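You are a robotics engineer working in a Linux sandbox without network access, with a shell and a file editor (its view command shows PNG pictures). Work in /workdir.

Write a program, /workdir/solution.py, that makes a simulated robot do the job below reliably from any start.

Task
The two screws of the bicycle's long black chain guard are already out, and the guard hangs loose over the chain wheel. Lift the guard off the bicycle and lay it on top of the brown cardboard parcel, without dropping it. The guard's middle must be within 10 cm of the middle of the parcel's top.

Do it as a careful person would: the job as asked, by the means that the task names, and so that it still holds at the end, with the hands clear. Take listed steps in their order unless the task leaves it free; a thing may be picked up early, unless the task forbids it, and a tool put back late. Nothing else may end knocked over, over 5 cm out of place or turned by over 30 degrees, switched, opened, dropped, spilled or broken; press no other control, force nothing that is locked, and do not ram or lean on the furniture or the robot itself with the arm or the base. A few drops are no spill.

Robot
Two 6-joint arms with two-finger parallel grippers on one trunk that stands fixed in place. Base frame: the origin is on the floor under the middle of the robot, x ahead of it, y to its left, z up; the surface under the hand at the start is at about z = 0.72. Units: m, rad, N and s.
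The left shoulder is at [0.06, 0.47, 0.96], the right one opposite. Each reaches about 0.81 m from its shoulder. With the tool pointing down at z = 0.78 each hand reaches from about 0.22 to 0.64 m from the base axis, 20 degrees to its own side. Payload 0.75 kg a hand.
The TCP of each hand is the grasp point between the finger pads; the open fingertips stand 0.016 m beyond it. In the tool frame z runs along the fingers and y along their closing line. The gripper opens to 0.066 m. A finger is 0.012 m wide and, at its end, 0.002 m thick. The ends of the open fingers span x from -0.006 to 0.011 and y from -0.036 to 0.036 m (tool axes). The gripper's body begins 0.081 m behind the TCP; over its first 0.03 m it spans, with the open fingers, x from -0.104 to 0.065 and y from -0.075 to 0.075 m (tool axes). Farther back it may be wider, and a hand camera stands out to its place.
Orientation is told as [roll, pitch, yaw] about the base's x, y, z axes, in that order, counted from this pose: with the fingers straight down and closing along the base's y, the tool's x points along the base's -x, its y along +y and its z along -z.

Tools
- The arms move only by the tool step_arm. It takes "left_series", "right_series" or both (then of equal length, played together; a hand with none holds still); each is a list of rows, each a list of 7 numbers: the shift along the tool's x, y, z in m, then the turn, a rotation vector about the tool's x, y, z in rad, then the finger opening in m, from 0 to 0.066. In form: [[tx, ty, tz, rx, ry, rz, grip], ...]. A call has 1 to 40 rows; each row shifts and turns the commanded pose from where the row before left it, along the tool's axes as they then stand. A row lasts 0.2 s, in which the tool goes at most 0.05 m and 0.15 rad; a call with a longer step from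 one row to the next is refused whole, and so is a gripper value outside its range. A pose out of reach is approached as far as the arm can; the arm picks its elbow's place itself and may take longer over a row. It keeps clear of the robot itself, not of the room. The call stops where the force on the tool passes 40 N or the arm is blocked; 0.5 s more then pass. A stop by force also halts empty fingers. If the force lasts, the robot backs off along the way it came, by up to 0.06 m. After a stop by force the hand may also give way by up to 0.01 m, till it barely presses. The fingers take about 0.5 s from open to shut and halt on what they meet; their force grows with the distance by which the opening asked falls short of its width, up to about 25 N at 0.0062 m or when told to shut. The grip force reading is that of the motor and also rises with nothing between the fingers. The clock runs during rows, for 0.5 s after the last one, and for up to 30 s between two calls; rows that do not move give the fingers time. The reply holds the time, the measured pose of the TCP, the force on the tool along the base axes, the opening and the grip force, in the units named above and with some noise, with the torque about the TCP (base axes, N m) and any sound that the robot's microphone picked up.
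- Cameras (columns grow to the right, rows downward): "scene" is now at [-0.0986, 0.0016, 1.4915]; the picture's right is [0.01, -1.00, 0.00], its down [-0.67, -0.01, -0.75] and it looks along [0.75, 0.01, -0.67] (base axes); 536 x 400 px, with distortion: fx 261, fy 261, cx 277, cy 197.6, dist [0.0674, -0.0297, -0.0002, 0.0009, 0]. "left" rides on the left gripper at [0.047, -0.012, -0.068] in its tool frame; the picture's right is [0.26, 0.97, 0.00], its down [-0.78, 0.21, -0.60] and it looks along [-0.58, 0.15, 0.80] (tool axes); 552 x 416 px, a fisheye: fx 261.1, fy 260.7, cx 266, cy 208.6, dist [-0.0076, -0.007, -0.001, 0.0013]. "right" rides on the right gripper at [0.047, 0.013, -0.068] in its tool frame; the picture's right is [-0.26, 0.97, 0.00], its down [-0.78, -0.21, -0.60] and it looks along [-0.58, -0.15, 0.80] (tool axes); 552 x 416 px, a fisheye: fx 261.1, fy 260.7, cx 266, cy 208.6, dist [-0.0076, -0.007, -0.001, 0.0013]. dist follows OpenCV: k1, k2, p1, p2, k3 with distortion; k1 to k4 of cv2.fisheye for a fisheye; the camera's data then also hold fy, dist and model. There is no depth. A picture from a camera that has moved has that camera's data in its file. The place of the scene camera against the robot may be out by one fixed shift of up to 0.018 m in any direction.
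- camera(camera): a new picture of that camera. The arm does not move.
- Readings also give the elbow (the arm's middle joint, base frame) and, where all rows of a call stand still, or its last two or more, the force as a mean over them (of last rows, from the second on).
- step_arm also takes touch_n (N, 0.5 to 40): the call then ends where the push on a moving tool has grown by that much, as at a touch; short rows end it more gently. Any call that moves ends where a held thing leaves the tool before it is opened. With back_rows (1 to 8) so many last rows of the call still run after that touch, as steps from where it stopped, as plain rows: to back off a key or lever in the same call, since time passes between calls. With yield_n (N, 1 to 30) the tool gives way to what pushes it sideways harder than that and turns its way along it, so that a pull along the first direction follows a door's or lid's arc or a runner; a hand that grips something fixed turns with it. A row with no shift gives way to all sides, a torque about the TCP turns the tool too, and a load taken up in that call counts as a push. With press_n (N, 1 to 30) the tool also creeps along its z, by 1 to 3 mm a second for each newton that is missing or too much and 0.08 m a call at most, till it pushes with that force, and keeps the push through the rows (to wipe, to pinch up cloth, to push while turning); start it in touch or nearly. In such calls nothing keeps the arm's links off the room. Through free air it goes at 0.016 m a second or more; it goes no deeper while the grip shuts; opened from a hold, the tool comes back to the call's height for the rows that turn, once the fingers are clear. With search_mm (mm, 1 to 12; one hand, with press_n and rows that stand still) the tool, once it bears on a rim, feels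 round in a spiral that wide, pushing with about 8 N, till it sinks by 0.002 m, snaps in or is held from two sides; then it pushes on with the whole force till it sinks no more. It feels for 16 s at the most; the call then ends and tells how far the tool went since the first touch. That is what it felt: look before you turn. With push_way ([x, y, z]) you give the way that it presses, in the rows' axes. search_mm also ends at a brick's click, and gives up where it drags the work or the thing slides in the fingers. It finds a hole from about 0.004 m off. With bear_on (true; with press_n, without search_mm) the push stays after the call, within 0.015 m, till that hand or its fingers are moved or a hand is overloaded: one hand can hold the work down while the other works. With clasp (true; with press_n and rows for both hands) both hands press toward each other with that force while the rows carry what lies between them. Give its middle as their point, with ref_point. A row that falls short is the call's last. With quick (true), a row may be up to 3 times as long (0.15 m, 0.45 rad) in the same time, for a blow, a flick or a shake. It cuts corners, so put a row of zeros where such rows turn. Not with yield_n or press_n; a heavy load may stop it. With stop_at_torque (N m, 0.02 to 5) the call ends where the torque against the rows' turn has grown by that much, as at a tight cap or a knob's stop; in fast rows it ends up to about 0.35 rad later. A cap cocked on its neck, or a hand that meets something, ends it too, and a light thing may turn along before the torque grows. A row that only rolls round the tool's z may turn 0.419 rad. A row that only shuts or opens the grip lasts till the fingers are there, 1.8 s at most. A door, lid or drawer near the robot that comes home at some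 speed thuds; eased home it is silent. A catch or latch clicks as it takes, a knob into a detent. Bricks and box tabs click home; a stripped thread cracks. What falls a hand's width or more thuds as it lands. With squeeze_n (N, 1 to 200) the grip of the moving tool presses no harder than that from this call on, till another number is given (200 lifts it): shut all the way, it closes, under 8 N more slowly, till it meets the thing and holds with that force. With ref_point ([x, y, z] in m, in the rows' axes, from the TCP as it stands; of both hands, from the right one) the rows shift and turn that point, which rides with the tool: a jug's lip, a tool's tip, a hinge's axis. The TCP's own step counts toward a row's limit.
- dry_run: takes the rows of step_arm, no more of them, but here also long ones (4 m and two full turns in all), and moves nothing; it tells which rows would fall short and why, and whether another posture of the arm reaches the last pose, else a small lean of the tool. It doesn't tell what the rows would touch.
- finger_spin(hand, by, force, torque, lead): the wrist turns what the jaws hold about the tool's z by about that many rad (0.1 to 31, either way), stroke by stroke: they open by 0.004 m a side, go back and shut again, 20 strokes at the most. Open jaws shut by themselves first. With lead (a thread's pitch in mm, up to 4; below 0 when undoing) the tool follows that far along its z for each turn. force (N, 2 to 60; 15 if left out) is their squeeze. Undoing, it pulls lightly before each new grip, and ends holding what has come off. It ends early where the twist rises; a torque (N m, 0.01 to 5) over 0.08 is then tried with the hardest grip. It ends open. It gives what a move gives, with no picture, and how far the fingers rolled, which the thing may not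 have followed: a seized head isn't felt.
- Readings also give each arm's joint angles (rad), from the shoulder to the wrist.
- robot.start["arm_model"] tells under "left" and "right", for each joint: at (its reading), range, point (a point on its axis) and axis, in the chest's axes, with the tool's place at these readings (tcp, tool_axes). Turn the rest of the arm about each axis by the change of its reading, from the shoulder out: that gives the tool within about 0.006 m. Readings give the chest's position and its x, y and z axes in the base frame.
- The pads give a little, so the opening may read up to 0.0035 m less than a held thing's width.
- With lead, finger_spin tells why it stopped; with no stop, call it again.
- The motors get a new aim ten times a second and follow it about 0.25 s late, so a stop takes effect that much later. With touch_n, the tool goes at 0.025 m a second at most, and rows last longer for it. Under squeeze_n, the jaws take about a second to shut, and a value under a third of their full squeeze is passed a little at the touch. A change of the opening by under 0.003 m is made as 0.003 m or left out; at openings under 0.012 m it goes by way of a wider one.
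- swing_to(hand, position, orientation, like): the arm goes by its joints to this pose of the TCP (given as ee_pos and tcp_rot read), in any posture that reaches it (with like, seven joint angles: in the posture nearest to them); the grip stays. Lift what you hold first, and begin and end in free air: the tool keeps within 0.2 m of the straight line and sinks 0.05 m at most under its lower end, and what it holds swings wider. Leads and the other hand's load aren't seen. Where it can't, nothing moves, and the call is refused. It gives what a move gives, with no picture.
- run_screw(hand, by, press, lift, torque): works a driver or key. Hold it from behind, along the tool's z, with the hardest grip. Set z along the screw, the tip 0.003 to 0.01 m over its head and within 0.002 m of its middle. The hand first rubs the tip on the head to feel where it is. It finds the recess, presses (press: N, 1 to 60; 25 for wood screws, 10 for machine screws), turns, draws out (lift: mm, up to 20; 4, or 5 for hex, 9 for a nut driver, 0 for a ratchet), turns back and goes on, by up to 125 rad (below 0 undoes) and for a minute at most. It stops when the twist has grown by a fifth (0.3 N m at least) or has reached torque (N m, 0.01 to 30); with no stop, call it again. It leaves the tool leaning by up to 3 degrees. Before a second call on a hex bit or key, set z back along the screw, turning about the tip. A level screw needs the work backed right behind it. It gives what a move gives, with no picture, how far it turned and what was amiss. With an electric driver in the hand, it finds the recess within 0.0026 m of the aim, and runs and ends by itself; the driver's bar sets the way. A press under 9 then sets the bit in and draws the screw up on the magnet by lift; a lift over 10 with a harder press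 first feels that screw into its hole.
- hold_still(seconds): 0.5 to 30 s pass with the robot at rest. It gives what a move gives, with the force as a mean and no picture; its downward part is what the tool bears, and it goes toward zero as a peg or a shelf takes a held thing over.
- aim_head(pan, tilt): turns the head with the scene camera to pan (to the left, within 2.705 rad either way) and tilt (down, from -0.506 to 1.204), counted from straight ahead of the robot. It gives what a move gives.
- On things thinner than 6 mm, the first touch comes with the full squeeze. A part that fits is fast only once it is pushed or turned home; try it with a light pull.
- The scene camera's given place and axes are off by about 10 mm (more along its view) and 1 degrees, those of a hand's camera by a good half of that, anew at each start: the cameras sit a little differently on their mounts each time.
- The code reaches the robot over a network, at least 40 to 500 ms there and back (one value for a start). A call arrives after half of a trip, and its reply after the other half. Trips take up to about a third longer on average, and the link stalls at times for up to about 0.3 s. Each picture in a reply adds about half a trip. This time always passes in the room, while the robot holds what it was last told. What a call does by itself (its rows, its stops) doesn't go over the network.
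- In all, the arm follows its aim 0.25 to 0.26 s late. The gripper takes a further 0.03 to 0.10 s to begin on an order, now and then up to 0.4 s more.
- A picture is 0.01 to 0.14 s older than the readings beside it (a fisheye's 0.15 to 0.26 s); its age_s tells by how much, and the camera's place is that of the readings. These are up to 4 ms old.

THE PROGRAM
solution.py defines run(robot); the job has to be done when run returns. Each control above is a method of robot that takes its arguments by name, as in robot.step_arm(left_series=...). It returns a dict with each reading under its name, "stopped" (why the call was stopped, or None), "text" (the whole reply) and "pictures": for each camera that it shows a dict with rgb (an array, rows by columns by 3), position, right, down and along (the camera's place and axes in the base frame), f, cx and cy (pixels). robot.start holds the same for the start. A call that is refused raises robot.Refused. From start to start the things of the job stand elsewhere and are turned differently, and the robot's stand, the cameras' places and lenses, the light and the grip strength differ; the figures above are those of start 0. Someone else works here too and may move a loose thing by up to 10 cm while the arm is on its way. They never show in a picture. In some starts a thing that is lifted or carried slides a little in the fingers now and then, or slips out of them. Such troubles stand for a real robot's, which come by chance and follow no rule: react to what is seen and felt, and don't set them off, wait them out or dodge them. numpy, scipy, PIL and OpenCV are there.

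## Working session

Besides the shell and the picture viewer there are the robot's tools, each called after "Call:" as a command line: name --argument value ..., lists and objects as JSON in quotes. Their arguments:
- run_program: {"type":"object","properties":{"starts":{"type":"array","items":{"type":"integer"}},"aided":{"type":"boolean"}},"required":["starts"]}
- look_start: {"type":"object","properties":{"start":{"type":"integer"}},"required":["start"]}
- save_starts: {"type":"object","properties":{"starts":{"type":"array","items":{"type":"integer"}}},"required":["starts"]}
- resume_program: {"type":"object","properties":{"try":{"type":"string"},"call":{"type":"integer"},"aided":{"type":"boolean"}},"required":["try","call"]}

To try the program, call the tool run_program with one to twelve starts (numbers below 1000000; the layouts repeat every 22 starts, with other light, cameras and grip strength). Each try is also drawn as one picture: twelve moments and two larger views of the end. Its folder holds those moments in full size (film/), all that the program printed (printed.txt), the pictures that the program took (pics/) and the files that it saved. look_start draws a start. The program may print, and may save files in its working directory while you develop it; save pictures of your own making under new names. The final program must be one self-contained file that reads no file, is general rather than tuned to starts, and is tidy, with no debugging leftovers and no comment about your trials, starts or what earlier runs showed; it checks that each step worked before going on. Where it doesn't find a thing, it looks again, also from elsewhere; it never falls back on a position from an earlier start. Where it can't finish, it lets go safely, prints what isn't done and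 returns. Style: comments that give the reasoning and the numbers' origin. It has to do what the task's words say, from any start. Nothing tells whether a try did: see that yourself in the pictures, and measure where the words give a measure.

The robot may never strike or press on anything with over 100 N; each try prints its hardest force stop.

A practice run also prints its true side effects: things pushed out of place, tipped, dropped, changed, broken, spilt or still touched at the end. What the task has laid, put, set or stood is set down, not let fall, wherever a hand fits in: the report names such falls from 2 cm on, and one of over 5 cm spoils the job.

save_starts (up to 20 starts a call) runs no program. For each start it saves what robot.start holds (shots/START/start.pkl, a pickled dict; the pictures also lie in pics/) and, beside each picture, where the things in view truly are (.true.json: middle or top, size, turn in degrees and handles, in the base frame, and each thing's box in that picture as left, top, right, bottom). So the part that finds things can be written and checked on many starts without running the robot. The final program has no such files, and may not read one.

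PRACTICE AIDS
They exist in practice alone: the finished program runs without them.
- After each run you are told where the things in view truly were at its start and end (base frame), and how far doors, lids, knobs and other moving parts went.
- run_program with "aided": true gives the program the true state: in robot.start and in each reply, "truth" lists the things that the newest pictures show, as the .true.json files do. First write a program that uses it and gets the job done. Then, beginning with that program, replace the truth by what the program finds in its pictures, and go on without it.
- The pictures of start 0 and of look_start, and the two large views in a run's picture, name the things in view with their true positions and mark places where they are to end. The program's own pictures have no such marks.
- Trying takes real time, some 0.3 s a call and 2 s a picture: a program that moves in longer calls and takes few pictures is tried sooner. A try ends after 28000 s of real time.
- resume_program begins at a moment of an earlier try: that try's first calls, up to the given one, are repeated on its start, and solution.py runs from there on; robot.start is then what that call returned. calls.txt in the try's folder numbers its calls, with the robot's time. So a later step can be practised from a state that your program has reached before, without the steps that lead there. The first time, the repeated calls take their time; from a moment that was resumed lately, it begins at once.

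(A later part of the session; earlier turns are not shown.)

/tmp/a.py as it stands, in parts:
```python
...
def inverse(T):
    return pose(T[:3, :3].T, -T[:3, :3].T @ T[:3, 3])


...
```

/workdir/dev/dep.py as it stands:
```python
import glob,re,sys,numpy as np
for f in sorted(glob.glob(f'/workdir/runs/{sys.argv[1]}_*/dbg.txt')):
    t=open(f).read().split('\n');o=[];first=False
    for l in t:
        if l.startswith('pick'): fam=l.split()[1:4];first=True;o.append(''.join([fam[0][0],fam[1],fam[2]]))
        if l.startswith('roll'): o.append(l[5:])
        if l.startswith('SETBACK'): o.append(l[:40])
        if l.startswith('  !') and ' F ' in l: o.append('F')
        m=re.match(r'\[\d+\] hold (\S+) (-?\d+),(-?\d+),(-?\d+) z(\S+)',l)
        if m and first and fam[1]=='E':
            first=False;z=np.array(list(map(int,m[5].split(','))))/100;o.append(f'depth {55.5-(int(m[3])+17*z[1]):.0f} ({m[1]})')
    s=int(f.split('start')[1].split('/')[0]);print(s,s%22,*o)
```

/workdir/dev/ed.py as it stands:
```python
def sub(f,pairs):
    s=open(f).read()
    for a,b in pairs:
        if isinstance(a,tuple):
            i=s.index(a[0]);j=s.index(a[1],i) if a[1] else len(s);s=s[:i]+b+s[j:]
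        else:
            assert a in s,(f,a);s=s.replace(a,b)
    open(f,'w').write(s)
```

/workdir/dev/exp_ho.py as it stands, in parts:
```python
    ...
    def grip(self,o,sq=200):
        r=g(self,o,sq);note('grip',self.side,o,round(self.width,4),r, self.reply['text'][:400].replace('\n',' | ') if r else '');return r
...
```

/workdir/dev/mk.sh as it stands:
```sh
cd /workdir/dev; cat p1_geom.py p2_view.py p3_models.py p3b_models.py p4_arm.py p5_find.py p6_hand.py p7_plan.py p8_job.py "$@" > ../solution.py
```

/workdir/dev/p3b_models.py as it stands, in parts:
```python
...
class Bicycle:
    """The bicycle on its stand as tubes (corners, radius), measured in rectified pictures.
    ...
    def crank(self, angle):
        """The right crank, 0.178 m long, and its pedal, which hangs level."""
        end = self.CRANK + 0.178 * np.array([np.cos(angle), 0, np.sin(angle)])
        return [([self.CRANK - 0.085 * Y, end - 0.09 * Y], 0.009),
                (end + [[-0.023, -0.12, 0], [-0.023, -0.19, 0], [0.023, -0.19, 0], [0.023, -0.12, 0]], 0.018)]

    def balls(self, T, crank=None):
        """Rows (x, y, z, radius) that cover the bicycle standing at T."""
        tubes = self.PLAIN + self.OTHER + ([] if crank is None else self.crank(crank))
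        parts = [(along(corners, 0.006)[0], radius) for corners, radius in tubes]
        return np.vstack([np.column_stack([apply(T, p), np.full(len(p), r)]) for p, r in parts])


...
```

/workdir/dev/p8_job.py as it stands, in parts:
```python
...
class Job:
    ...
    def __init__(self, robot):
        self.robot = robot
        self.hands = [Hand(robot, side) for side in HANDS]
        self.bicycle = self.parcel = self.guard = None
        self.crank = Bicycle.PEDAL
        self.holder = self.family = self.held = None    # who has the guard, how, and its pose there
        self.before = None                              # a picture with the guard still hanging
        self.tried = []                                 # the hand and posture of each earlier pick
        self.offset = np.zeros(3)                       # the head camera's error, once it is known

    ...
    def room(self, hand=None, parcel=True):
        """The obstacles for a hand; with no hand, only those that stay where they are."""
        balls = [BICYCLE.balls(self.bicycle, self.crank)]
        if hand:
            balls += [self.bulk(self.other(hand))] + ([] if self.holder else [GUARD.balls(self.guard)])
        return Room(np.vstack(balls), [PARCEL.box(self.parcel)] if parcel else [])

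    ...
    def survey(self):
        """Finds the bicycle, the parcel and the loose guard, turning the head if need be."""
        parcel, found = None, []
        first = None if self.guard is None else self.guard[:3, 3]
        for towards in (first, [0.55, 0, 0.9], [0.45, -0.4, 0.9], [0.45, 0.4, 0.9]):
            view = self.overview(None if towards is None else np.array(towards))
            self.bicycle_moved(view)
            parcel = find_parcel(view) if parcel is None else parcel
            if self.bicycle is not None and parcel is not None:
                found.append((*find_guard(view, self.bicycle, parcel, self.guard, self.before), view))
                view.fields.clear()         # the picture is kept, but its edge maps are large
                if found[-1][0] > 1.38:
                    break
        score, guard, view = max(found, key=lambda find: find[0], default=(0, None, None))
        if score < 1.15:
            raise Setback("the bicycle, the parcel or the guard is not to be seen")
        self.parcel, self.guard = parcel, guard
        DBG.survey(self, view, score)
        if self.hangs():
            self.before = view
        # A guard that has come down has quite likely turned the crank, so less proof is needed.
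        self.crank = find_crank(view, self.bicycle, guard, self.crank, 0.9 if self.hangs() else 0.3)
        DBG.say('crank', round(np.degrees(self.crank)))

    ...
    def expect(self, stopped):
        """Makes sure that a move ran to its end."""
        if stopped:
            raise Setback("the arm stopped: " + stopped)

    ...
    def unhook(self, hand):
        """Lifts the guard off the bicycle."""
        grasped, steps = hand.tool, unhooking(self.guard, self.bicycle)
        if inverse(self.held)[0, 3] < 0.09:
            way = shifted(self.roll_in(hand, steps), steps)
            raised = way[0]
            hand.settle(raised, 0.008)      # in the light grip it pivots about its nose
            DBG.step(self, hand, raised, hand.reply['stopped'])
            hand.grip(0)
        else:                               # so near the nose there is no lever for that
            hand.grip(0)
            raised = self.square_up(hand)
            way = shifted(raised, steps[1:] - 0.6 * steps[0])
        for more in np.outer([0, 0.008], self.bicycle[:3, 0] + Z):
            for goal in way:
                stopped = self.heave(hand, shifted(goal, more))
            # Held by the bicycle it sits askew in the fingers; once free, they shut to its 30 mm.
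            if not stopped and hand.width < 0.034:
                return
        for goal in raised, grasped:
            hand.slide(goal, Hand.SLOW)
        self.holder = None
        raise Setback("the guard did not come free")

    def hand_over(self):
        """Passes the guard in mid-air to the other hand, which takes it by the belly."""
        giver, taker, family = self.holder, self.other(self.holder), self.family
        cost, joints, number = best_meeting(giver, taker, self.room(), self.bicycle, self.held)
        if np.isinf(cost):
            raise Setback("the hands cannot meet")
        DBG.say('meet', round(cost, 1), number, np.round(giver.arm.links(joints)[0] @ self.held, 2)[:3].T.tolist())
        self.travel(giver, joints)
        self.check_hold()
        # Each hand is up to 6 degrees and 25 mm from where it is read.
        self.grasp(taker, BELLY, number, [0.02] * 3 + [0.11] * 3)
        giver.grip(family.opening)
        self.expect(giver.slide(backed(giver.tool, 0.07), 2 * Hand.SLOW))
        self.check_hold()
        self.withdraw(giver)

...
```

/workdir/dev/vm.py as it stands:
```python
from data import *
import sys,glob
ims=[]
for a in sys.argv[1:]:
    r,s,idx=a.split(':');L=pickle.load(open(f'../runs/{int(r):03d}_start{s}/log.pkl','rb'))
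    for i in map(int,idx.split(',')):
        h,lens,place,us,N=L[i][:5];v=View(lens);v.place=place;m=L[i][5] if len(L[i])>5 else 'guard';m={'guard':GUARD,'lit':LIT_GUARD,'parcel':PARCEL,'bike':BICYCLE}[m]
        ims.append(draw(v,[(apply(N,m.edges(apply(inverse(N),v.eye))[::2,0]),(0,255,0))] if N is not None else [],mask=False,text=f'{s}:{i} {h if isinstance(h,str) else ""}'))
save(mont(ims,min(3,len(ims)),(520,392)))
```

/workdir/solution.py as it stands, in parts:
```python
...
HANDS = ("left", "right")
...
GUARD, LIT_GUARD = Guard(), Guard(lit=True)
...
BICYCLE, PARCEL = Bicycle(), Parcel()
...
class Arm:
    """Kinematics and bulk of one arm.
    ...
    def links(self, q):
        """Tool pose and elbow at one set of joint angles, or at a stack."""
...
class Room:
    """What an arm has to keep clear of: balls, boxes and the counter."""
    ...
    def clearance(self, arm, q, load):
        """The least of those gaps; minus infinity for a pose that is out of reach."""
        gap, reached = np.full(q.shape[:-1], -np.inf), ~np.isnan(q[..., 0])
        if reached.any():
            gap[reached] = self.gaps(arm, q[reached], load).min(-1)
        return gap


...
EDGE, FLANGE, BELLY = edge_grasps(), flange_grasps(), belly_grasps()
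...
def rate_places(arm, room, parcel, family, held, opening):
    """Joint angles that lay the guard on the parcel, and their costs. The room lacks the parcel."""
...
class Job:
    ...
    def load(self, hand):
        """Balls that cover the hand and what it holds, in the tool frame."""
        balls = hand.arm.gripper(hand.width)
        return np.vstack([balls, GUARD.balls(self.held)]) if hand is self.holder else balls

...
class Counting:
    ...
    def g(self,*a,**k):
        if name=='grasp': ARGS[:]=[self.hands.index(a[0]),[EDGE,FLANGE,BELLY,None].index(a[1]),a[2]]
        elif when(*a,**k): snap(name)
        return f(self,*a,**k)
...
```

Call:
run_program --starts '[1173,1195,1217,1239,1156,1178,1169,1174]'

```text
start 1173: the program ran to its end; ended at 247 s after 84 calls; force stops 0; side effects: none; picture: runs/144_start1173/film.png
truly, at the start (base frame, m): chain guard middle [0.624, 0.162, 1.022], turned -47.0 degrees; parcel middle [0.685, -0.166, 0.795], turned -137.0 degrees; bicycle stand middle [0.411, 0.453, 0.887], turned to -0.0 degrees (shut 0.0, open 72.0); brown rag middle [0.467, 0.345, 0.735], its own corners [[0.486, 0.395, 0.721], [0.418, 0.438, 0.72], [0.439, 0.34, 0.721], [0.545, 0.351, 0.722]], 25% lying open; short screw middle [0.585, 0.376, 0.724], turned -15.0 degrees; stand catch middle [0.317, 0.432, 1.092], turned to -0.0 degrees (shut 0.0, open 90.0); pliers handle middle [0.637, 0.335, 0.729], turned to -0.0 degrees (shut -13.0, open 22.0); combination pliers middle [0.651, 0.36, 0.728], turned -45.0 degrees; rear sprocket middle [0.366, 0.433, 1.112], turned to -2.3 degrees (shut 0.0, open 360.0); rear wheel middle [0.399, 0.466, 1.112], turned to 0.0 degrees (shut 0.0, open 360.0); right pedal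 middle [0.552, 0.102, 0.942], turned to 0.0 degrees (shut 0.0, open 360.0)
truly, at the end (base frame, m): chain guard middle [0.646, -0.157, 0.885], turned 140.0 degrees; parcel middle [0.685, -0.166, 0.795], turned -137.0 degrees; stand catch middle [0.317, 0.432, 1.092], turned to -0.0 degrees (shut 0.0, open 90.0); rear sprocket middle [0.366, 0.432, 1.112], turned to -4.4 degrees (shut 0.0, open 360.0); rear wheel middle [0.399, 0.466, 1.112], turned to 0.0 degrees (shut 0.0, open 360.0); rear guard bracket middle [0.539, 0.238, 1.11], turned to -0.0 degrees (shut 0.0, open 0.0); bicycle stand middle [0.411, 0.453, 0.887], turned to -0.0 degrees (shut 0.0, open 72.0); rear brake stirrup middle [0.649, 0.213, 1.053], slid to -0.0 (shut 0.0, open 0.004); right pedal middle [0.553, 0.101, 0.94], turned to 0.0 degrees (shut 0.0, open 360.0)
truly, parts that move: bicycle stand turns from 0 (shut) to 72 (open) degrees: -0 at the start, -0 to -0 on the way, -0 at the end; stand catch turns from 0 (shut) to 90 (open) degrees: -0 at the start, -0 to -0 on the way, -0 at the end; pliers handle turns from -13 (shut) to 22 (open) degrees: -0 at the start, -0 to -0 on the way, -0 at the end; rear sprocket turns from 0 (shut) to 360 (open) degrees: -2.3 at the start, -4.4 to -2.3 on the way, -4.4 at the end; rear wheel turns from 0 (shut) to 360 (open) degrees: 0 at the start, 0 to 0 on the way, 0 at the end; right pedal turns from 0 (shut) to 360 (open) degrees: 0 at the start, 0 to 0 on the way, 0 at the end; rear guard bracket turns from 0 (shut) to 0 (open) degrees: 0 at the start, 0 to 0 on the way, -0 at the end; rear brake stirrup slides from 0 (shut) to 4 (open) mm: -0 at the start, -0 to -0 on the way, -0 at the end
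The guard lies on the parcel.

start 1195: the program ran to its end; ended at 265 s after 93 calls; force stops 3, the hardest at 40 N; side effects: none; picture: runs/144_start1195/film.png
truly, at the start (base frame, m): chain guard middle [0.624, 0.162, 1.022], turned -47.0 degrees; parcel middle [0.685, -0.166, 0.795], turned -137.0 degrees; bicycle stand middle [0.411, 0.453, 0.887], turned to -0.0 degrees (shut 0.0, open 72.0); brown rag middle [0.467, 0.345, 0.735], its own corners [[0.486, 0.395, 0.721], [0.418, 0.438, 0.72], [0.439, 0.34, 0.721], [0.545, 0.351, 0.722]], 25% lying open; short screw middle [0.585, 0.376, 0.724], turned -15.0 degrees; stand catch middle [0.317, 0.432, 1.092], turned to -0.0 degrees (shut 0.0, open 90.0); pliers handle middle [0.637, 0.335, 0.729], turned to -0.0 degrees (shut -13.0, open 22.0); combination pliers middle [0.651, 0.36, 0.728], turned -45.0 degrees; rear sprocket middle [0.366, 0.433, 1.112], turned to -2.3 degrees (shut 0.0, open 360.0); rear wheel middle [0.399, 0.466, 1.112], turned to 0.0 degrees (shut 0.0, open 360.0); right pedal middle [0.552, 0.102, 0.942], turned to 0.0 degrees (shut 0.0, open 360.0)
truly, at the end (base frame, m): chain guard middle [0.64, -0.18, 0.885], turned 93.0 degrees; parcel middle [0.686, -0.166, 0.795], turned -137.0 degrees; stand catch middle [0.317, 0.432, 1.092], turned to -0.0 degrees (shut 0.0, open 90.0); rear wheel middle [0.399, 0.466, 1.112], turned to 0.2 degrees (shut 0.0, open 360.0); rear guard bracket middle [0.539, 0.238, 1.11], turned to -0.0 degrees (shut 0.0, open 0.0); bicycle stand middle [0.411, 0.453, 0.887], turned to -0.0 degrees (shut 0.0, open 72.0); rear brake stirrup middle [0.649, 0.213, 1.053], slid to -0.0 (shut 0.0, open 0.004)
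truly, parts that move: bicycle stand turns from 0 (shut) to 72 (open) degrees: -0 at the start, -0 to -0 on the way, -0 at the end; stand catch turns from 0 (shut) to 90 (open) degrees: -0 at the start, -0 to -0 on the way, -0 at the end; pliers handle turns from -13 (shut) to 22 (open) degrees: -0 at the start, -0 to -0 on the way, -0 at the end; rear sprocket turns from 0 (shut) to 360 (open) degrees: -2.3 at the start, -27.7 to -2.3 on the way, -26.9 at the end; rear wheel turns from 0 (shut) to 360 (open) degrees: 0 at the start, 0 to 0.2 on the way, 0.2 at the end; right pedal turns from 0 (shut) to 360 (open) degrees: 0 at the start, 0 to 102.3 on the way, 102.3 at the end; rear guard bracket turns from 0 (shut) to 0 (open) degrees: 0 at the start, 0 to 0 on the way, -0 at the end; rear brake stirrup slides from 0 (shut) to 4 (open) mm: -0 at the start, -0 to -0 on the way, -0 at the end
The guard lies on the parcel.

start 1217: the program ran to its end; ended at 204 s after 77 calls; force stops 0; side effects: none; picture: runs/144_start1217/film.png
truly, at the start (base frame, m): chain guard middle [0.624, 0.162, 1.022], turned -47.0 degrees; parcel middle [0.685, -0.166, 0.795], turned -137.0 degrees; bicycle stand middle [0.411, 0.453, 0.887], turned to -0.0 degrees (shut 0.0, open 72.0); brown rag middle [0.467, 0.345, 0.735], its own corners [[0.486, 0.395, 0.721], [0.418, 0.438, 0.72], [0.439, 0.34, 0.721], [0.545, 0.351, 0.722]], 25% lying open; short screw middle [0.585, 0.376, 0.724], turned -15.0 degrees; stand catch middle [0.317, 0.432, 1.092], turned to -0.0 degrees (shut 0.0, open 90.0); pliers handle middle [0.637, 0.335, 0.729], turned to -0.0 degrees (shut -13.0, open 22.0); combination pliers middle [0.651, 0.36, 0.728], turned -45.0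 degrees; rear sprocket middle [0.366, 0.433, 1.112], turned to -2.3 degrees (shut 0.0, open 360.0); rear wheel middle [0.399, 0.466, 1.112], turned to 0.0 degrees (shut 0.0, open 360.0); right pedal middle [0.552, 0.102, 0.942], turned to 0.0 degrees (shut 0.0, open 360.0)
truly, at the end (base frame, m): chain guard middle [0.649, -0.143, 0.885], turned 135.0 degrees; parcel middle [0.685, -0.166, 0.795], turned -137.0 degrees; stand catch middle [0.317, 0.432, 1.092], turned to -0.0 degrees (shut 0.0, open 90.0); rear sprocket middle [0.366, 0.433, 1.112], turned to -3.9 degrees (shut 0.0, open 360.0); rear wheel middle [0.399, 0.466, 1.112], turned to 0.0 degrees (shut 0.0, open 360.0); rear guard bracket middle [0.539, 0.238, 1.11], turned to -0.0 degrees (shut 0.0, open 0.0); bicycle stand middle [0.411, 0.453, 0.887], turned to -0.0 degrees (shut 0.0, open 72.0); rear brake stirrup middle [0.649, 0.213, 1.053], slid to -0.0 (shut 0.0, open 0.004); right pedal middle [0.553, 0.101, 0.941], turned to 0.0 degrees (shut 0.0, open 360.0)
truly, parts that move: bicycle stand turns from 0 (shut) to 72 (open) degrees: -0 at the start, -0 to -0 on the way, -0 at the end; stand catch turns from 0 (shut) to 90 (open) degrees: -0 at the start, -0 to -0 on the way, -0 at the end; pliers handle turns from -13 (shut) to 22 (open) degrees: -0 at the start, -0 to -0 on the way, -0 at the end; rear sprocket turns from 0 (shut) to 360 (open) degrees: -2.3 at the start, -3.9 to -2.3 on the way, -3.9 at the end; rear wheel turns from 0 (shut) to 360 (open) degrees: 0 at the start, 0 to 0 on the way, 0 at the end; right pedal turns from 0 (shut) to 360 (open) degrees: 0 at the start, 0 to 0 on the way, 0 at the end; rear guard bracket turns from 0 (shut) to 0 (open) degrees: 0 at the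 start, 0 to 0 on the way, -0 at the end; rear brake stirrup slides from 0 (shut) to 4 (open) mm: -0 at the start, -0 to -0 on the way, -0 at the end
The guard lies on the parcel.

start 1239: the program ran to its end; ended at 251 s after 90 calls; force stops 2, the hardest at 40 N; side effects: none; picture: runs/144_start1239/film.png
truly, at the start (base frame, m): chain guard middle [0.624, 0.162, 1.022], turned -47.0 degrees; parcel middle [0.685, -0.166, 0.795], turned -137.0 degrees; bicycle stand middle [0.411, 0.453, 0.887], turned to -0.0 degrees (shut 0.0, open 72.0); brown rag middle [0.467, 0.345, 0.735], its own corners [[0.486, 0.395, 0.721], [0.418, 0.438, 0.72], [0.439, 0.34, 0.721], [0.545, 0.351, 0.722]], 25% lying open; short screw middle [0.585, 0.376, 0.724], turned -15.0 degrees; stand catch middle [0.317, 0.432, 1.092], turned to -0.0 degrees (shut 0.0, open 90.0); pliers handle middle [0.637, 0.335, 0.729], turned to -0.0 degrees (shut -13.0, open 22.0); combination pliers middle [0.651, 0.36, 0.728], turned -45.0 degrees; rear sprocket middle [0.366, 0.433, 1.112], turned to -2.3 degrees (shut 0.0, open 360.0); rear wheel middle [0.399, 0.466, 1.112], turned to 0.0 degrees (shut 0.0, open 360.0); right pedal middle [0.552, 0.102, 0.942], turned to 0.0 degrees (shut 0.0, open 360.0)
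truly, at the end (base frame, m): chain guard middle [0.65, -0.173, 0.885], turned 138.0 degrees; parcel middle [0.685, -0.166, 0.795], turned -137.0 degrees; stand catch middle [0.317, 0.432, 1.092], turned to -0.0 degrees (shut 0.0, open 90.0); rear sprocket middle [0.366, 0.432, 1.112], turned to -33.2 degrees (shut 0.0, open 360.0); rear wheel middle [0.399, 0.466, 1.112], turned to 0.1 degrees (shut 0.0, open 360.0); rear guard bracket middle [0.539, 0.238, 1.11], turned to -0.0 degrees (shut 0.0, open 0.0); bicycle stand middle [0.411, 0.453, 0.887], turned to -0.0 degrees (shut 0.0, open 72.0); rear brake stirrup middle [0.649, 0.213, 1.053], slid to -0.0 (shut 0.0, open 0.004)
truly, parts that move: bicycle stand turns from 0 (shut) to 72 (open) degrees: -0 at the start, -0 to -0 on the way, -0 at the end; stand catch turns from 0 (shut) to 90 (open) degrees: -0 at the start, -0 to -0 on the way, -0 at the end; pliers handle turns from -13 (shut) to 22 (open) degrees: -0 at the start, -0 to -0 on the way, -0 at the end; rear sprocket turns from 0 (shut) to 360 (open) degrees: -2.3 at the start, -33.2 to -2.3 on the way, -33.2 at the end; rear wheel turns from 0 (shut) to 360 (open) degrees: 0 at the start, 0 to 0.1 on the way, 0.1 at the end; right pedal turns from 0 (shut) to 360 (open) degrees: 0 at the start, 0 to 0 on the way, 0 at the end; rear guard bracket turns from 0 (shut) to 0 (open) degrees: 0 at the start, 0 to 0 on the way, -0 at the end; rear brake stirrup slides from 0 (shut) to 4 (open) mm: -0 at the start, -0 to -0 on the way, -0 at the end
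The guard lies on the parcel.

start 1156: the program ran to its end; ended at 217 s after 76 calls; force stops 0; side effects: none; picture: runs/144_start1156/film.png
truly, at the start (base frame, m): chain guard middle [0.555, 0.073, 1.022], turned -92.0 degrees; parcel middle [0.434, -0.14, 0.795], turned 61.0 degrees; stand catch middle [0.53, 0.481, 1.092], turned to -0.0 degrees (shut 0.0, open 90.0); rear sprocket middle [0.565, 0.447, 1.112], turned to -2.3 degrees (shut 0.0, open 360.0); rear wheel middle [0.612, 0.447, 1.112], turned to 0.0 degrees (shut 0.0, open 360.0); front wheel middle [0.572, -0.671, 1.063], turned to -0.6 degrees (shut 0.0, open 360.0); rear guard bracket middle [0.549, 0.187, 1.11], turned to 0.0 degrees (shut 0.0, open 0.0); long brake rod middle [0.589, -0.235, 1.269], slid to -0.0 (shut -0.001, open 0.005); bicycle stand middle [0.611, 0.43, 0.887], turned to -0.0 degrees (shut 0.0, open 72.0)
truly, at the end (base frame, m): chain guard middle [0.41, -0.14, 0.885], turned -149.0 degrees; parcel middle [0.434, -0.14, 0.795], turned 61.0 degrees; stand catch middle [0.53, 0.482, 1.092], turned to -0.0 degrees (shut 0.0, open 90.0); rear sprocket middle [0.565, 0.447, 1.112], turned to -7.1 degrees (shut 0.0, open 360.0); rear wheel middle [0.612, 0.447, 1.112], turned to 0.0 degrees (shut 0.0, open 360.0); front wheel middle [0.572, -0.671, 1.063], turned to -0.6 degrees (shut 0.0, open 360.0); front brake stirrup middle [0.589, -0.497, 1.407], slid to -0.0 (shut 0.0, open 0.004); rear guard bracket middle [0.55, 0.188, 1.11], turned to -0.0 degrees (shut 0.0, open 0.0); long brake rod middle [0.589, -0.235, 1.269], slid to -0.0 (shut -0.001, open 0.005); front guard bracket middle [0.558, -0.15, 1.087], turned to 0.0 degrees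 (shut 0.0, open 0.0); bicycle stand middle [0.611, 0.43, 0.887], turned to -0.0 degrees (shut 0.0, open 72.0)
truly, parts that move: stand catch turns from 0 (shut) to 90 (open) degrees: -0 at the start, -0 to -0 on the way, -0 at the end; rear sprocket turns from 0 (shut) to 360 (open) degrees: -2.3 at the start, -7.2 to -2.3 on the way, -7.1 at the end; rear wheel turns from 0 (shut) to 360 (open) degrees: 0 at the start, 0 to 0 on the way, 0 at the end; front wheel turns from 0 (shut) to 360 (open) degrees: -0.6 at the start, -0.6 to -0.6 on the way, -0.6 at the end; rear guard bracket turns from 0 (shut) to 0 (open) degrees: 0 at the start, 0 to 0 on the way, -0 at the end; long brake rod slides from -1 (shut) to 5 (open) mm: -0 at the start, -0 to -0 on the way, -0 at the end; bicycle stand turns from 0 (shut) to 72 (open) degrees: -0 at the start, -0 to -0 on the way, -0 at the end; rear brake stirrup slides from 0 (shut) to 4 (open) mm: -0 at the start, -0 to -0 on the way, -0 at the end
The guard lies on the parcel.

start 1178: the program ran to its end; ended at 241 s after 80 calls; force stops 3, the hardest at 40 N; side effects: none; picture: runs/144_start1178/film.png
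truly, at the start (base frame, m): chain guard middle [0.555, 0.073, 1.022], turned -92.0 degrees; parcel middle [0.434, -0.14, 0.795], turned 61.0 degrees; stand catch middle [0.53, 0.481, 1.092], turned to -0.0 degrees (shut 0.0, open 90.0); rear sprocket middle [0.565, 0.447, 1.112], turned to -2.3 degrees (shut 0.0, open 360.0); rear wheel middle [0.612, 0.447, 1.112], turned to 0.0 degrees (shut 0.0, open 360.0); front wheel middle [0.572, -0.671, 1.063], turned to -0.6 degrees (shut 0.0, open 360.0); rear guard bracket middle [0.549, 0.187, 1.11], turned to 0.0 degrees (shut 0.0, open 0.0); front brake stirrup middle [0.589, -0.498, 1.407], slid to -0.0 (shut 0.0, open 0.004); long brake rod middle [0.589, -0.235, 1.269], slid to -0.0 (shut -0.001, open 0.005); bicycle stand middle [0.611, 0.43, 0.887], turned to -0.0 degrees (shut 0.0, open 72.0)
truly, at the end (base frame, m): chain guard middle [0.415, -0.139, 0.885], turned -148.0 degrees; parcel middle [0.434, -0.14, 0.795], turned 61.0 degrees; stand catch middle [0.53, 0.481, 1.092], turned to -0.0 degrees (shut 0.0, open 90.0); rear sprocket middle [0.565, 0.447, 1.112], turned to -5.3 degrees (shut 0.0, open 360.0); rear wheel middle [0.612, 0.447, 1.112], turned to 0.0 degrees (shut 0.0, open 360.0); front wheel middle [0.572, -0.671, 1.062], turned to -0.6 degrees (shut 0.0, open 360.0); front brake stirrup middle [0.588, -0.498, 1.406], slid to -0.0 (shut 0.0, open 0.004); long brake rod middle [0.589, -0.235, 1.269], slid to -0.0 (shut -0.001, open 0.005); rear guard bracket middle [0.549, 0.187, 1.11], turned to -0.0 degrees (shut 0.0, open 0.0); front guard bracket middle [0.558, -0.15, 1.087], turned to 0.0 degrees (shut 0.0, open 0.0); bicycle stand middle [0.611, 0.43, 0.887], turned to -0.0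 degrees (shut 0.0, open 72.0); rear guard screw middle [0.35, -0.55, 0.727], turned -90.0 degrees
truly, parts that move: stand catch turns from 0 (shut) to 90 (open) degrees: -0 at the start, -0 to -0 on the way, -0 at the end; rear sprocket turns from 0 (shut) to 360 (open) degrees: -2.3 at the start, -5.4 to -2.3 on the way, -5.3 at the end; rear wheel turns from 0 (shut) to 360 (open) degrees: 0 at the start, 0 to 0 on the way, 0 at the end; front wheel turns from 0 (shut) to 360 (open) degrees: -0.6 at the start, -0.6 to -0.6 on the way, -0.6 at the end; rear guard bracket turns from 0 (shut) to 0 (open) degrees: 0 at the start, 0 to 0 on the way, -0 at the end; front brake stirrup slides from 0 (shut) to 4 (open) mm: -0 at the start, -0 to -0 on the way, -0 at the end; long brake rod slides from -1 (shut) to 5 (open) mm: -0 at the start, -0 to -0 on the way, -0 at the end; bicycle stand turns from 0 (shut) to 72 (open) degrees: -0 at the start, -0 to -0 on the way, -0 at the end
The guard lies on the parcel.

start 1169: the program ran to its end; ended at 186 s after 79 calls; force stops 0; side effects: none; picture: runs/144_start1169/film.png
truly, at the start (base frame, m): chain guard middle [0.705, 0.223, 1.022], turned -92.0 degrees; parcel middle [0.534, -0.097, 0.795], turned 102.0 degrees; stand catch middle [0.68, 0.631, 1.092], turned to -0.0 degrees (shut 0.0, open 90.0); rear guard bracket middle [0.699, 0.337, 1.11], turned to 0.0 degrees (shut 0.0, open 0.0); front wheel middle [0.722, -0.521, 1.063], turned to -0.6 degrees (shut 0.0, open 360.0); rear sprocket middle [0.715, 0.597, 1.112], turned to -2.3 degrees (shut 0.0, open 360.0); right pedal middle [0.612, 0.232, 0.942], turned to 0.0 degrees (shut 0.0, open 360.0)
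truly, at the end (base frame, m): chain guard middle [0.539, -0.1, 0.885], turned 121.0 degrees; parcel middle [0.534, -0.097, 0.795], turned 102.0 degrees; stand catch middle [0.68, 0.631, 1.092], turned to -0.0 degrees (shut 0.0, open 90.0); rear guard bracket middle [0.699, 0.337, 1.11], turned to -0.0 degrees (shut 0.0, open 0.0); front wheel middle [0.722, -0.521, 1.062], turned to -0.6 degrees (shut 0.0, open 360.0)
truly, parts that move: stand catch turns from 0 (shut) to 90 (open) degrees: -0 at the start, -0 to -0 on the way, -0 at the end; rear guard bracket turns from 0 (shut) to 0 (open) degrees: 0 at the start, 0 to 0 on the way, -0 at the end; front wheel turns from 0 (shut) to 360 (open) degrees: -0.6 at the start, -0.6 to -0.6 on the way, -0.6 at the end; rear sprocket turns from 0 (shut) to 360 (open) degrees: -2.3 at the start, -5.6 to -2.3 on the way, -5.5 at the end; right pedal turns from 0 (shut) to 360 (open) degrees: 0 at the start, 0 to 0 on the way, 0 at the end; rear brake stirrup slides from 0 (shut) to 4 (open) mm: -0 at the start, -0 to -0 on the way, -0 at the end; rear wheel turns from 0 (shut) to 360 (open) degrees: 0 at the start, 0 to 0 on the way, 0 at the end; pedal crank turns from 0 (shut) to 360 (open) degrees: -1 at the start, -2.3 to -1 on the way, -2.3 at the end
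The guard lies on the parcel.

start 1174: the program ran to its end; ended at 162 s after 64 calls; force stops 2, the hardest at 44 N; side effects: none; picture: runs/144_start1174/film.png
truly, at the start (base frame, m): chain guard middle [0.452, -0.411, 0.905], turned -146.0 degrees; parcel middle [0.578, -0.226, 0.795], turned -111.0 degrees; front guard bracket middle [0.395, -0.534, 1.087], turned to -0.0 degrees (shut 0.0, open 0.0); long brake rod middle [0.357, -0.616, 1.269], slid to -0.0 (shut -0.001, open 0.005); pedal crank middle [0.493, -0.494, 1.058], turned to -54.6 degrees (shut 0.0, open 360.0); right pedal middle [0.387, -0.407, 0.88], turned to 56.1 degrees (shut 0.0, open 360.0); rear brake stirrup middle [0.603, -0.399, 1.053], slid to -0.0 (shut 0.0, open 0.004); left pedal middle [0.617, -0.599, 1.236], turned to 0.4 degrees (shut 0.0, open 360.0); upper bell crank middle [0.259, -0.715, 1.423], turned to -0.0 degrees (shut -3.0, open 15.0); rear guard bracket middle [0.628, -0.289, 1.11], turned to -0.0 degrees (shut 0.0, open 0.0); bicycle middle [0.663, -0.343, 1.34], turned -135.0 degrees
truly, at the end (base frame, m): chain guard middle [0.622, -0.174, 0.885], turned -131.0 degrees; parcel middle [0.578, -0.226, 0.795], turned -111.0 degrees; front guard bracket middle [0.395, -0.534, 1.087], turned to -0.0 degrees (shut 0.0, open 0.0); long brake rod middle [0.357, -0.616, 1.268], slid to -0.0 (shut -0.001, open 0.005); pedal crank middle [0.493, -0.494, 1.058], turned to -51.2 degrees (shut 0.0, open 360.0); right pedal middle [0.394, -0.4, 0.88], turned to 52.8 degrees (shut 0.0, open 360.0); rear brake stirrup middle [0.603, -0.4, 1.053], slid to -0.0 (shut 0.0, open 0.004); left pedal middle [0.61, -0.607, 1.236], turned to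 0.4 degrees (shut 0.0, open 360.0); rear guard bracket middle [0.628, -0.29, 1.11], turned to -0.0 degrees (shut 0.0, open 0.0); bicycle middle [0.663, -0.343, 1.339], turned -135.0 degrees
truly, parts that move: front guard bracket turns from 0 (shut) to 0 (open) degrees: -0 at the start, -0 to -0 on the way, -0 at the end; long brake rod slides from -1 (shut) to 5 (open) mm: -0 at the start, -0 to -0 on the way, -0 at the end; pedal crank turns from 0 (shut) to 360 (open) degrees: -54.6 at the start, -54.6 to -51 on the way, -51.2 at the end; right pedal turns from 0 (shut) to 360 (open) degrees: 56.1 at the start, 52.7 to 56.2 on the way, 52.8 at the end; rear brake stirrup slides from 0 (shut) to 4 (open) mm: -0 at the start, -0 to -0 on the way, -0 at the end; left pedal turns from 0 (shut) to 360 (open) degrees: 0.4 at the start, 0.4 to 0.4 on the way, 0.4 at the end; upper bell crank turns from -3 (shut) to 15 (open) degrees: -0 at the start, -0 to -0 on the way, -0 at the end; rear guard bracket turns from 0 (shut) to 0 (open) degrees: -0 at the start, -0 to -0 on the way, -0 at the end
Setback: the arm stopped: stopped in row 14 (right hand): the force on the tool passed its limit at 44 N (the readings are from after the stop); the commanded pose is now the measured one
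The guard lies on the parcel.
```

```bash
cd /workdir && python3 dev/dep.py 144; for s in 1195 1174; do echo == $s; cut -c1-150 runs/144_start$s/dbg.txt | head -70; done; echo; grep -h "^shut 0.00" runs/144*/dbg.txt | tr '\n' ' '
```

```text
1156 12 lE71 15.0 10.0 [0.4 0.3 0.3 0.5 0.7 1. ] depth 22 (0.85)
1169 3 lE47 9.0 0.0 [1.7 2.2 3.  4.1 6.  inf] depth 12 (0.66)
1173 7 lE51 13.0 10.0 [0.8 0.9 0.9 1.1 1.2 1.4] depth 12 (0.77)
1174 8 rF26 F F SETBACK the arm stopped: stopped in row  rF94
1178 12 lE71 15.0 10.0 [0.4 0.3 0.3 0.5 0.7 1. ] F F F depth 16 (0.81)
1195 7 lE51 13.0 10.0 [0.8 0.8 0.9 1.  1.2 1.4] F F depth 21 (0.71) F
1217 7 lE51 14.0 10.0 [0.8 0.8 0.9 1.  1.1 1.3] depth 15 (0.78)
1239 7 lE24 10.0 10.0 [1.2 1.4 1.6 1.8 2.1 2.4] F F depth 9 (0.78)
== 1195
[0] survey [ 632  160 1040] [ 701 -172] s2.00 z-0.29 cr221
crank 221
pick left E 51 [6.2 7.2]
[1] see 0.86 9,109,117
[2] see 0.91 -9,84,100
[3] see 0.82 11,83,26
[4] see 0.74 32,61,13
 in [ 0  0 -1] [0 0 0] w58
#23 grip
shut 0.0441
roll 13.0 10.0 [0.8 0.8 0.9 1.  1.2 1.4]
 [ 0 -1  2] [1 0 0] w38
  ! t80 n7 row 7  F e56 p[ 638  147 1072] q[0.63, 0.49, 1.22, -0.96, 0.5, 0.61] f[ 4 -6  2]
  ! t83 n14 row 14 F e44 p[ 636  147 1072] q[0.63, 0.49, 1.21, -0.92, 0.52, 0.57] f[ 3 -5  3]
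 stopped in row 14 (left hand): the force on the tool passed [ -1   5 -30] [-1  4  2] w37
 [ -2  -4 -19] [ 2  2 -1] w34
 [ -3 -10  -6] [ 2  1 -1] w34
 [ 0  4 11] [-1 -1  0] w29
 [2 5 6] [-1 -1  1] w29
 [1 4 3] [-1  0  1] w28
 [ 2  2 -3] [0 0 0] w28
 [ 0 -1 -4] [0 1 0] w28
#35 lay
[5] parcel 1.00 [ 0.695 -0.149  0.87 ] tilt0
[6] hold 0.71 42,50,1 z42,-91,-6
cost inf
#39 hand_over
meet 2.4 4 [[0.97, -0.1, -0.22], [0.13, 0.98, 0.14], [0.2, -0.16, 0.97], [0.41, 0.03, 1.2]]
[7] hold 0.82 42,51,2 z33,-94,-5
[8] see 0.70 44,-74,129
[9] see 0.75 32,-105,109
[10] see 0.75 27,-54,37
 in [ 0  0 -1] [0 0 0] w40
shut 0.0027
  ! t163 n11 row 10 F e46 p[ 416  110 1218] q[0.5, -0.01, 1.55, 1.2, 0.88, 0.43] f[-11   8 -10]
[11] hold 0.25 28,-3,15 z8,100,-0
[12] hold 0.75 24,-18,16 z21,98,5
cost 4.5
place c4.5 at[-40 -20  42] roll140 yaw48
[13] parcel 1.00 [ 0.698 -0.148  0.87 ] tilt0
[14] hold 0.99 25,-16,19 z23,97,-0
place c4.6 at[-40 -20  42] roll140 yaw48
 [-1  0 -2] [0 0 1] w3
 [ 2 -1  2] [0 0 0] w40
 [ 2 -2  0] [0 0 0] w40
[15] left 0.77 24,-6,29
gap 0.007
 [-2  2 -1] [0 0 0] w40
 [ 0  1 -2] [0 0 0] w40
[16] left 0.83 26,-6,29
gap 0.007
 [-2  3 -2] [0 0 0] w40
 [-1  1 -6] [0 0 0] w40
[17] left 0.45 27,-22,24
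gap 0.01
 [0 0 0] [0 0 0] w40
[18] survey [ 656 -162  879] [ 695 -148] s1.49 z-1.00 cr221
crank 221
== 1174
[0] survey [ 476 -409  892] [ 593 -211] s1.52 z-1.00 cr221
crank 276
pick right F 26 [2.8 2.8 2.9 2.9 3.2 3.1]
[1] see 0.68 0,108,-129
[2] see 0.32 -9,53,-52
  ! t43 n12 row 8  F e48 p[ 458 -359  933] q[0.27, 0.22, 1.72, 0.0, 1.16, -0.29] f[-4 -1  0]
  ! t47 n20 row 14 F e53 p[ 460 -356  934] q[0.27, 0.22, 1.72, 0.01, 1.14, -0.3] f[3 2 4]
SETBACK the arm stopped: stopped in row 14 (right hand): the force on the tool passed its limit at 44 N (the readings 
[3] survey [ 485 -402  893] [ 595 -212] s1.52 z-1.00 cr276
crank 276
pick right F 94 [2.9 3.2 3.4 3.7 3.6]
[4] see 0.83 94,80,-84
[5] see 0.81 104,97,-107
[6] see 0.85 75,56,-49
 in [-1  0  0] [0 0 0] w34
shut 0.0028
#42 lay
[7] parcel 1.00 [ 0.585 -0.209  0.87 ] tilt0
[8] hold 0.82 59,54,-13 z-40,-1,92
cost 2.6
place c2.6 at[ 20 -20  15] roll180 yaw156
[9] parcel 1.00 [ 0.584 -0.209  0.87 ] tilt0
[10] hold 0.76 59,53,-12 z-40,-1,92
place c2.4 at[ 40 -20  15] roll180 yaw156
 [2 1 4] [ 1 -1  0] w3
 [-2  0 -2] [0 1 0] w34
 [-1  1  1] [0 0 0] w34
[11] left 0.86 78,58,-54
gap 0.034
 [0 0 0] [0 0 0] w34
[12] survey [ 628 -160  889] [ 584 -209] s1.46 z-1.00 cr276
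crank 276

shut 0.0029 shut 0.0027 shut 0.003 shut 0.0028 shut 0.0029 shut 0.0027 shut 0.0028 shut 0.003 
```

View /workdir/runs/144_start1195/film.png

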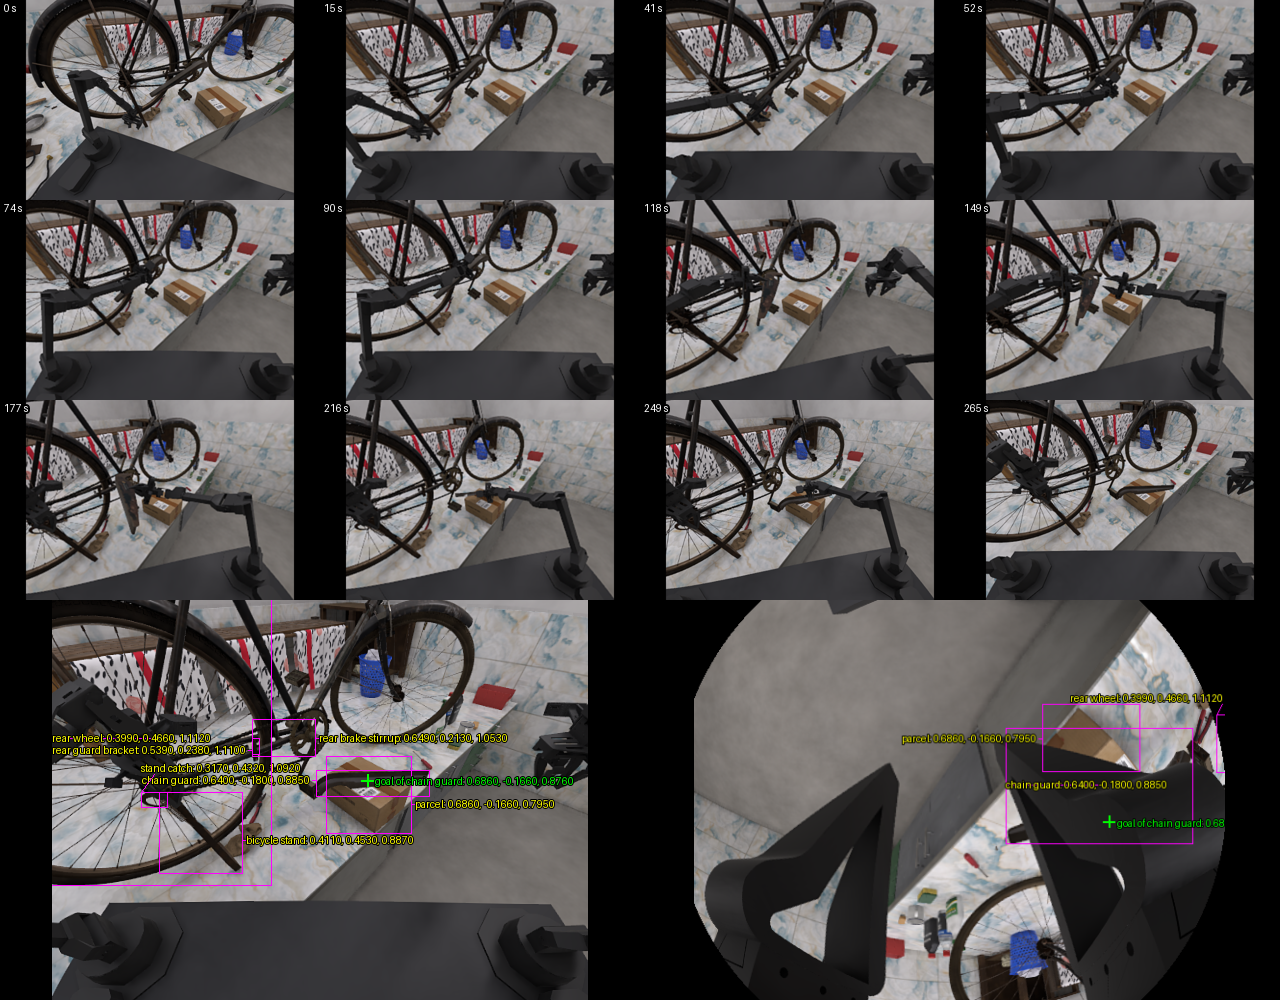

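```bash
cd /workdir && grep -n "def find_crank" -A26 dev/p5_find.py; cat > dev/crank2.py <<'EOF'
import sys,pickle,glob,numpy as np
sys.path.insert(0,'/workdir')
from solution import *
from multiprocessing import Pool
def job(d):
    S=pickle.load(open(d+'/snaps.pkl','rb'))
    s=[s for s in S if s['tag']=='lay'][0];j=s['job'];F=[EDGE,FLANGE,BELLY,None]
    ho=any(s['tag']=='hand_over' for s in S)
    side=HANDS[s['holder'] if not ho else 1-s['holder']];fam=BELLY if ho else F[s['family']]
    held=BELLY.held[BELLY.costs.argmin()] if ho else j['held'];w=0.003 if fam is not EDGE else 0.03
    o=f"{d[5:]} L{int(d.split('start')[1])%22} {'H' if ho else '-'}"
    A=Arm(side)
    for extra in ([],[0.3]):
        balls=np.vstack([BICYCLE.balls(j['bicycle'],j['crank']+e) for e in [0]+extra])
        q,c=rate_places(A,Room(balls,[]),j['parcel'],fam,held,w)
        if not np.isfinite(c).any(): o+=' | none';continue
        T=A.links(q[c.argmin()])[0];g=inverse(j['parcel'])@T@held
        gaps=[1000*float(Room(BICYCLE.balls(j['bicycle'],j['crank']+e),[]).clearance(A,q[c.argmin()],np.vstack([Arm.BODY,GUARD.balls(held)]))) for e in (0,0.3)]
        o+=f" | c{c.min():.1f} at{np.round(1000*g[:2,3]).astype(int)} yaw{np.degrees(np.arctan2(g[1,0],g[0,0])):.0f} gaps {gaps[0]:.0f}/{gaps[1]:.0f}"
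    return o
if __name__=='__main__':
    D=sorted(glob.glob('runs/13[78]_*')+glob.glob('runs/144_*1195'),key=lambda d:int(d.split('start')[1])%22)
    with Pool(2) as p: print('\n'.join(p.map(job,D)))
EOF
time python3 dev/crank2.py
```

```text
100:def find_crank(view, bicycle, guard, last, least):
101-    """The crank's angle: where its arm and pedal are dark, with light on both sides of them.
102-
103-    That gives a merit of up to 1 for each; under `least` in all, the crank is taken not to have turned.
104-    """
105-    usable = view.beside(GUARD.balls(guard) + [0, 0, 0, 0.015])
106-    dark = cv2.GaussianBlur(dark_streaks(view, 35), (0, 0), 1.2) * usable
107-    free = usable * (1 - known_dark(view, bicycle))
108-    turns = np.radians(np.arange(-90, 91, 1.5))
109-    cranks, merits = bicycle @ pose(about(-Y, last + turns), Bicycle.CRANK), -0.15 * np.abs(turns)
110-    # The arm beyond the chain wheel, and the pedal; each with a distance (m) that is just clear of it.
111-    for ends, clear in (([[0.1, -0.088, 0], [0.17, -0.088, 0]], 0.022),
112-                        ([[0.178, -0.12, 0], [0.178, -0.19, 0]], 0.06)):
113-        on, left, right = (view.cell(view.project(apply(cranks, along(ends, 0.01)[0] + by * Z)))
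114-                           for by in (0, clear, -clear))
115-        merits += (free[on] * (dark[on] - np.maximum(dark[left], dark[right]))).mean(1)
116-    by = turns[merits.argmax()]
117-    # The bicycle's own place is unsure by up to 3 cm, which at the pedal looks like 0.2 rad.
118-    return last + by if merits.max() > least and abs(by) > 0.2 else last
119-
120-
121-def find_guard(view, bicycle, parcel, last, before):
122-    """The guard on the bicycle, about where it last was, or lying anywhere: (score, pose).
123-
124-    The score adds darkness and edges, up to 1 each; other things get some 1.2 at best.
125-    """
126-    hanging = bicycle @ Bicycle.HANGING
138_start1144 L0 - | c1.2 at[0 0] yaw-176 gaps 64/55 | c1.2 at[0 0] yaw-176 gaps 64/55
138_start1145 L1 H | c0.7 at[-20 -20] yaw-36 gaps 64/64 | c0.7 at[-20 -20] yaw-36 gaps 64/64
138_start1146 L2 H | c0.7 at[  0 -20] yaw-0 gaps 64/30 | c0.9 at[  0 -40] yaw12 gaps 57/44
138_start1147 L3 H | c0.8 at[  0 -20] yaw-0 gaps 59/24 | c0.8 at[  0 -20] yaw12 gaps 64/60
138_start1148 L4 H | c1.5 at[20  0] yaw84 gaps 47/15 | c1.5 at[40 20] yaw120 gaps 64/64
138_start1149 L5 - | c1.1 at[20  0] yaw-164 gaps 41/41 | c1.1 at[20  0] yaw-164 gaps 41/41
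138_start1150 L6 - | c2.9 at[ 0 20] yaw-127 gaps 64/54 | c2.9 at[ 0 20] yaw-127 gaps 64/54
138_start1151 L7 H | c3.2 at[-20  20] yaw96 gaps 60/37 | c3.3 at[-20   0] yaw96 gaps 64/43
144_start1195 L7 H | c3.2 at[-20   0] yaw84 gaps 47/23 | c3.2 at[-20  20] yaw96 gaps 64/45
138_start1152 L8 - | c2.2 at[-20  20] yaw-132 gaps 42/42 | c2.2 at[-20  20] yaw-132 gaps 42/42
138_start1153 L9 H | c1.6 at[20 20] yaw120 gaps 64/64 | c1.6 at[20 20] yaw120 gaps 64/64
137_start1132 L10 - | c2.1 at[0 0] yaw65 gaps 64/64 | c2.1 at[0 0] yaw65 gaps 64/64
137_start1133 L11 - | c3.6 at[20 20] yaw41 gaps 64/64 | c3.6 at[20 20] yaw41 gaps 64/64
137_start1134 L12 H | c2.1 at[ 0 20] yaw156 gaps 51/4 | c2.9 at[ 20 -20] yaw84 gaps 64/26
138_start1134 L12 H | c2.1 at[ 0 20] yaw156 gaps 51/3 | c2.9 at[  0 -20] yaw84 gaps 64/43
137_start1135 L13 H | c0.9 at[ 0 20] yaw156 gaps 64/64 | c0.9 at[ 0 20] yaw156 gaps 64/64
137_start1136 L14 - | c5.0 at[ 40 -40] yaw112 gaps 56/28 | c5.0 at[ 40 -40] yaw112 gaps 56/28
137_start1137 L15 - | c2.8 at[40  0] yaw148 gaps 53/22 | c3.6 at[40  0] yaw148 gaps 53/22
137_start1138 L16 - | c1.2 at[0 0] yaw-151 gaps 64/58 | c1.2 at[0 0] yaw-151 gaps 64/58
137_start1139 L17 H | c0.8 at[ 20 -20] yaw48 gaps 64/64 | c0.8 at[ 20 -20] yaw48 gaps 64/64
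137_start1140 L18 H | c0.7 at[ 0 20] yaw180 gaps 64/64 | c0.7 at[ 0 20] yaw180 gaps 64/64
137_start1141 L19 H | c0.5 at[  0 -20] yaw12 gaps 48/14 | c1.1 at[ 0 20] yaw132 gaps 63/63
137_start1142 L20 H | c1.2 at[20 20] yaw132 gaps 64/64 | c1.2 at[20 20] yaw132 gaps 64/64
138_start1143 L21 - | c1.0 at[0 0] yaw136 gaps 64/64 | c1.0 at[0 0] yaw136 gaps 64/64
real	0m12.047s
user	0m21.399s
sys	0m0.499s
```

```bash
cd /workdir/dev && cat > e3.py <<'EOF'
from ed import sub
sub('p3b_models.py',[
('''    def balls(self, T, crank=None):
        """Rows (x, y, z, radius) that cover the bicycle standing at T."""
        tubes = self.PLAIN + self.OTHER + ([] if crank is None else self.crank(crank))
''','''    def balls(self, T, *cranks):
        """Rows (x, y, z, radius) that cover the bicycle standing at T, with its crank at these angles."""
        tubes = self.PLAIN + self.OTHER + [tube for angle in cranks for tube in self.crank(angle)]
'''),
])
sub('p8_job.py',[
('''        self.crank = Bicycle.PEDAL
''','''        self.crank, self.swing = Bicycle.PEDAL, 0       # its angle, and how far it may have turned since
'''),
('''BICYCLE.balls(self.bicycle, self.crank)]''','''BICYCLE.balls(self.bicycle, self.crank, self.crank + self.swing)]'''),
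('''        self.parcel, self.guard = parcel, guard
''','''        self.parcel, self.guard, self.swing = parcel, guard, 0
'''),
('''            if not stopped and hand.width < 0.034:
                return
''','''            if not stopped and hand.width < 0.034:
                self.swing = 0.3    # the plate pushes the crank back by up to that before it gets past
                return
'''),
('''        giver.grip(family.opening)
        self.expect(giver''','''        giver.grip(family.release)
        self.expect(giver'''),
])
EOF
PYTHONPATH=. python3 e3.py; grep -n "BICYCLE.balls" p[0-9]*.py; sh mk.sh dbgrun.py; python3 vm.py 144:1174:0,1,2,4,5,6
```

```text
p5_find.py:89:    for u, v in view.project(BICYCLE.balls(bicycle)[:, :3]):
p8_job.py:38:        balls = [BICYCLE.balls(self.bicycle, self.crank, self.crank + self.swing)]
p8_job.py:88:        gaps = (Room(BICYCLE.balls(seen)).gap(balls[:, :3] - errors) - balls[:, 3]).min(1)
```

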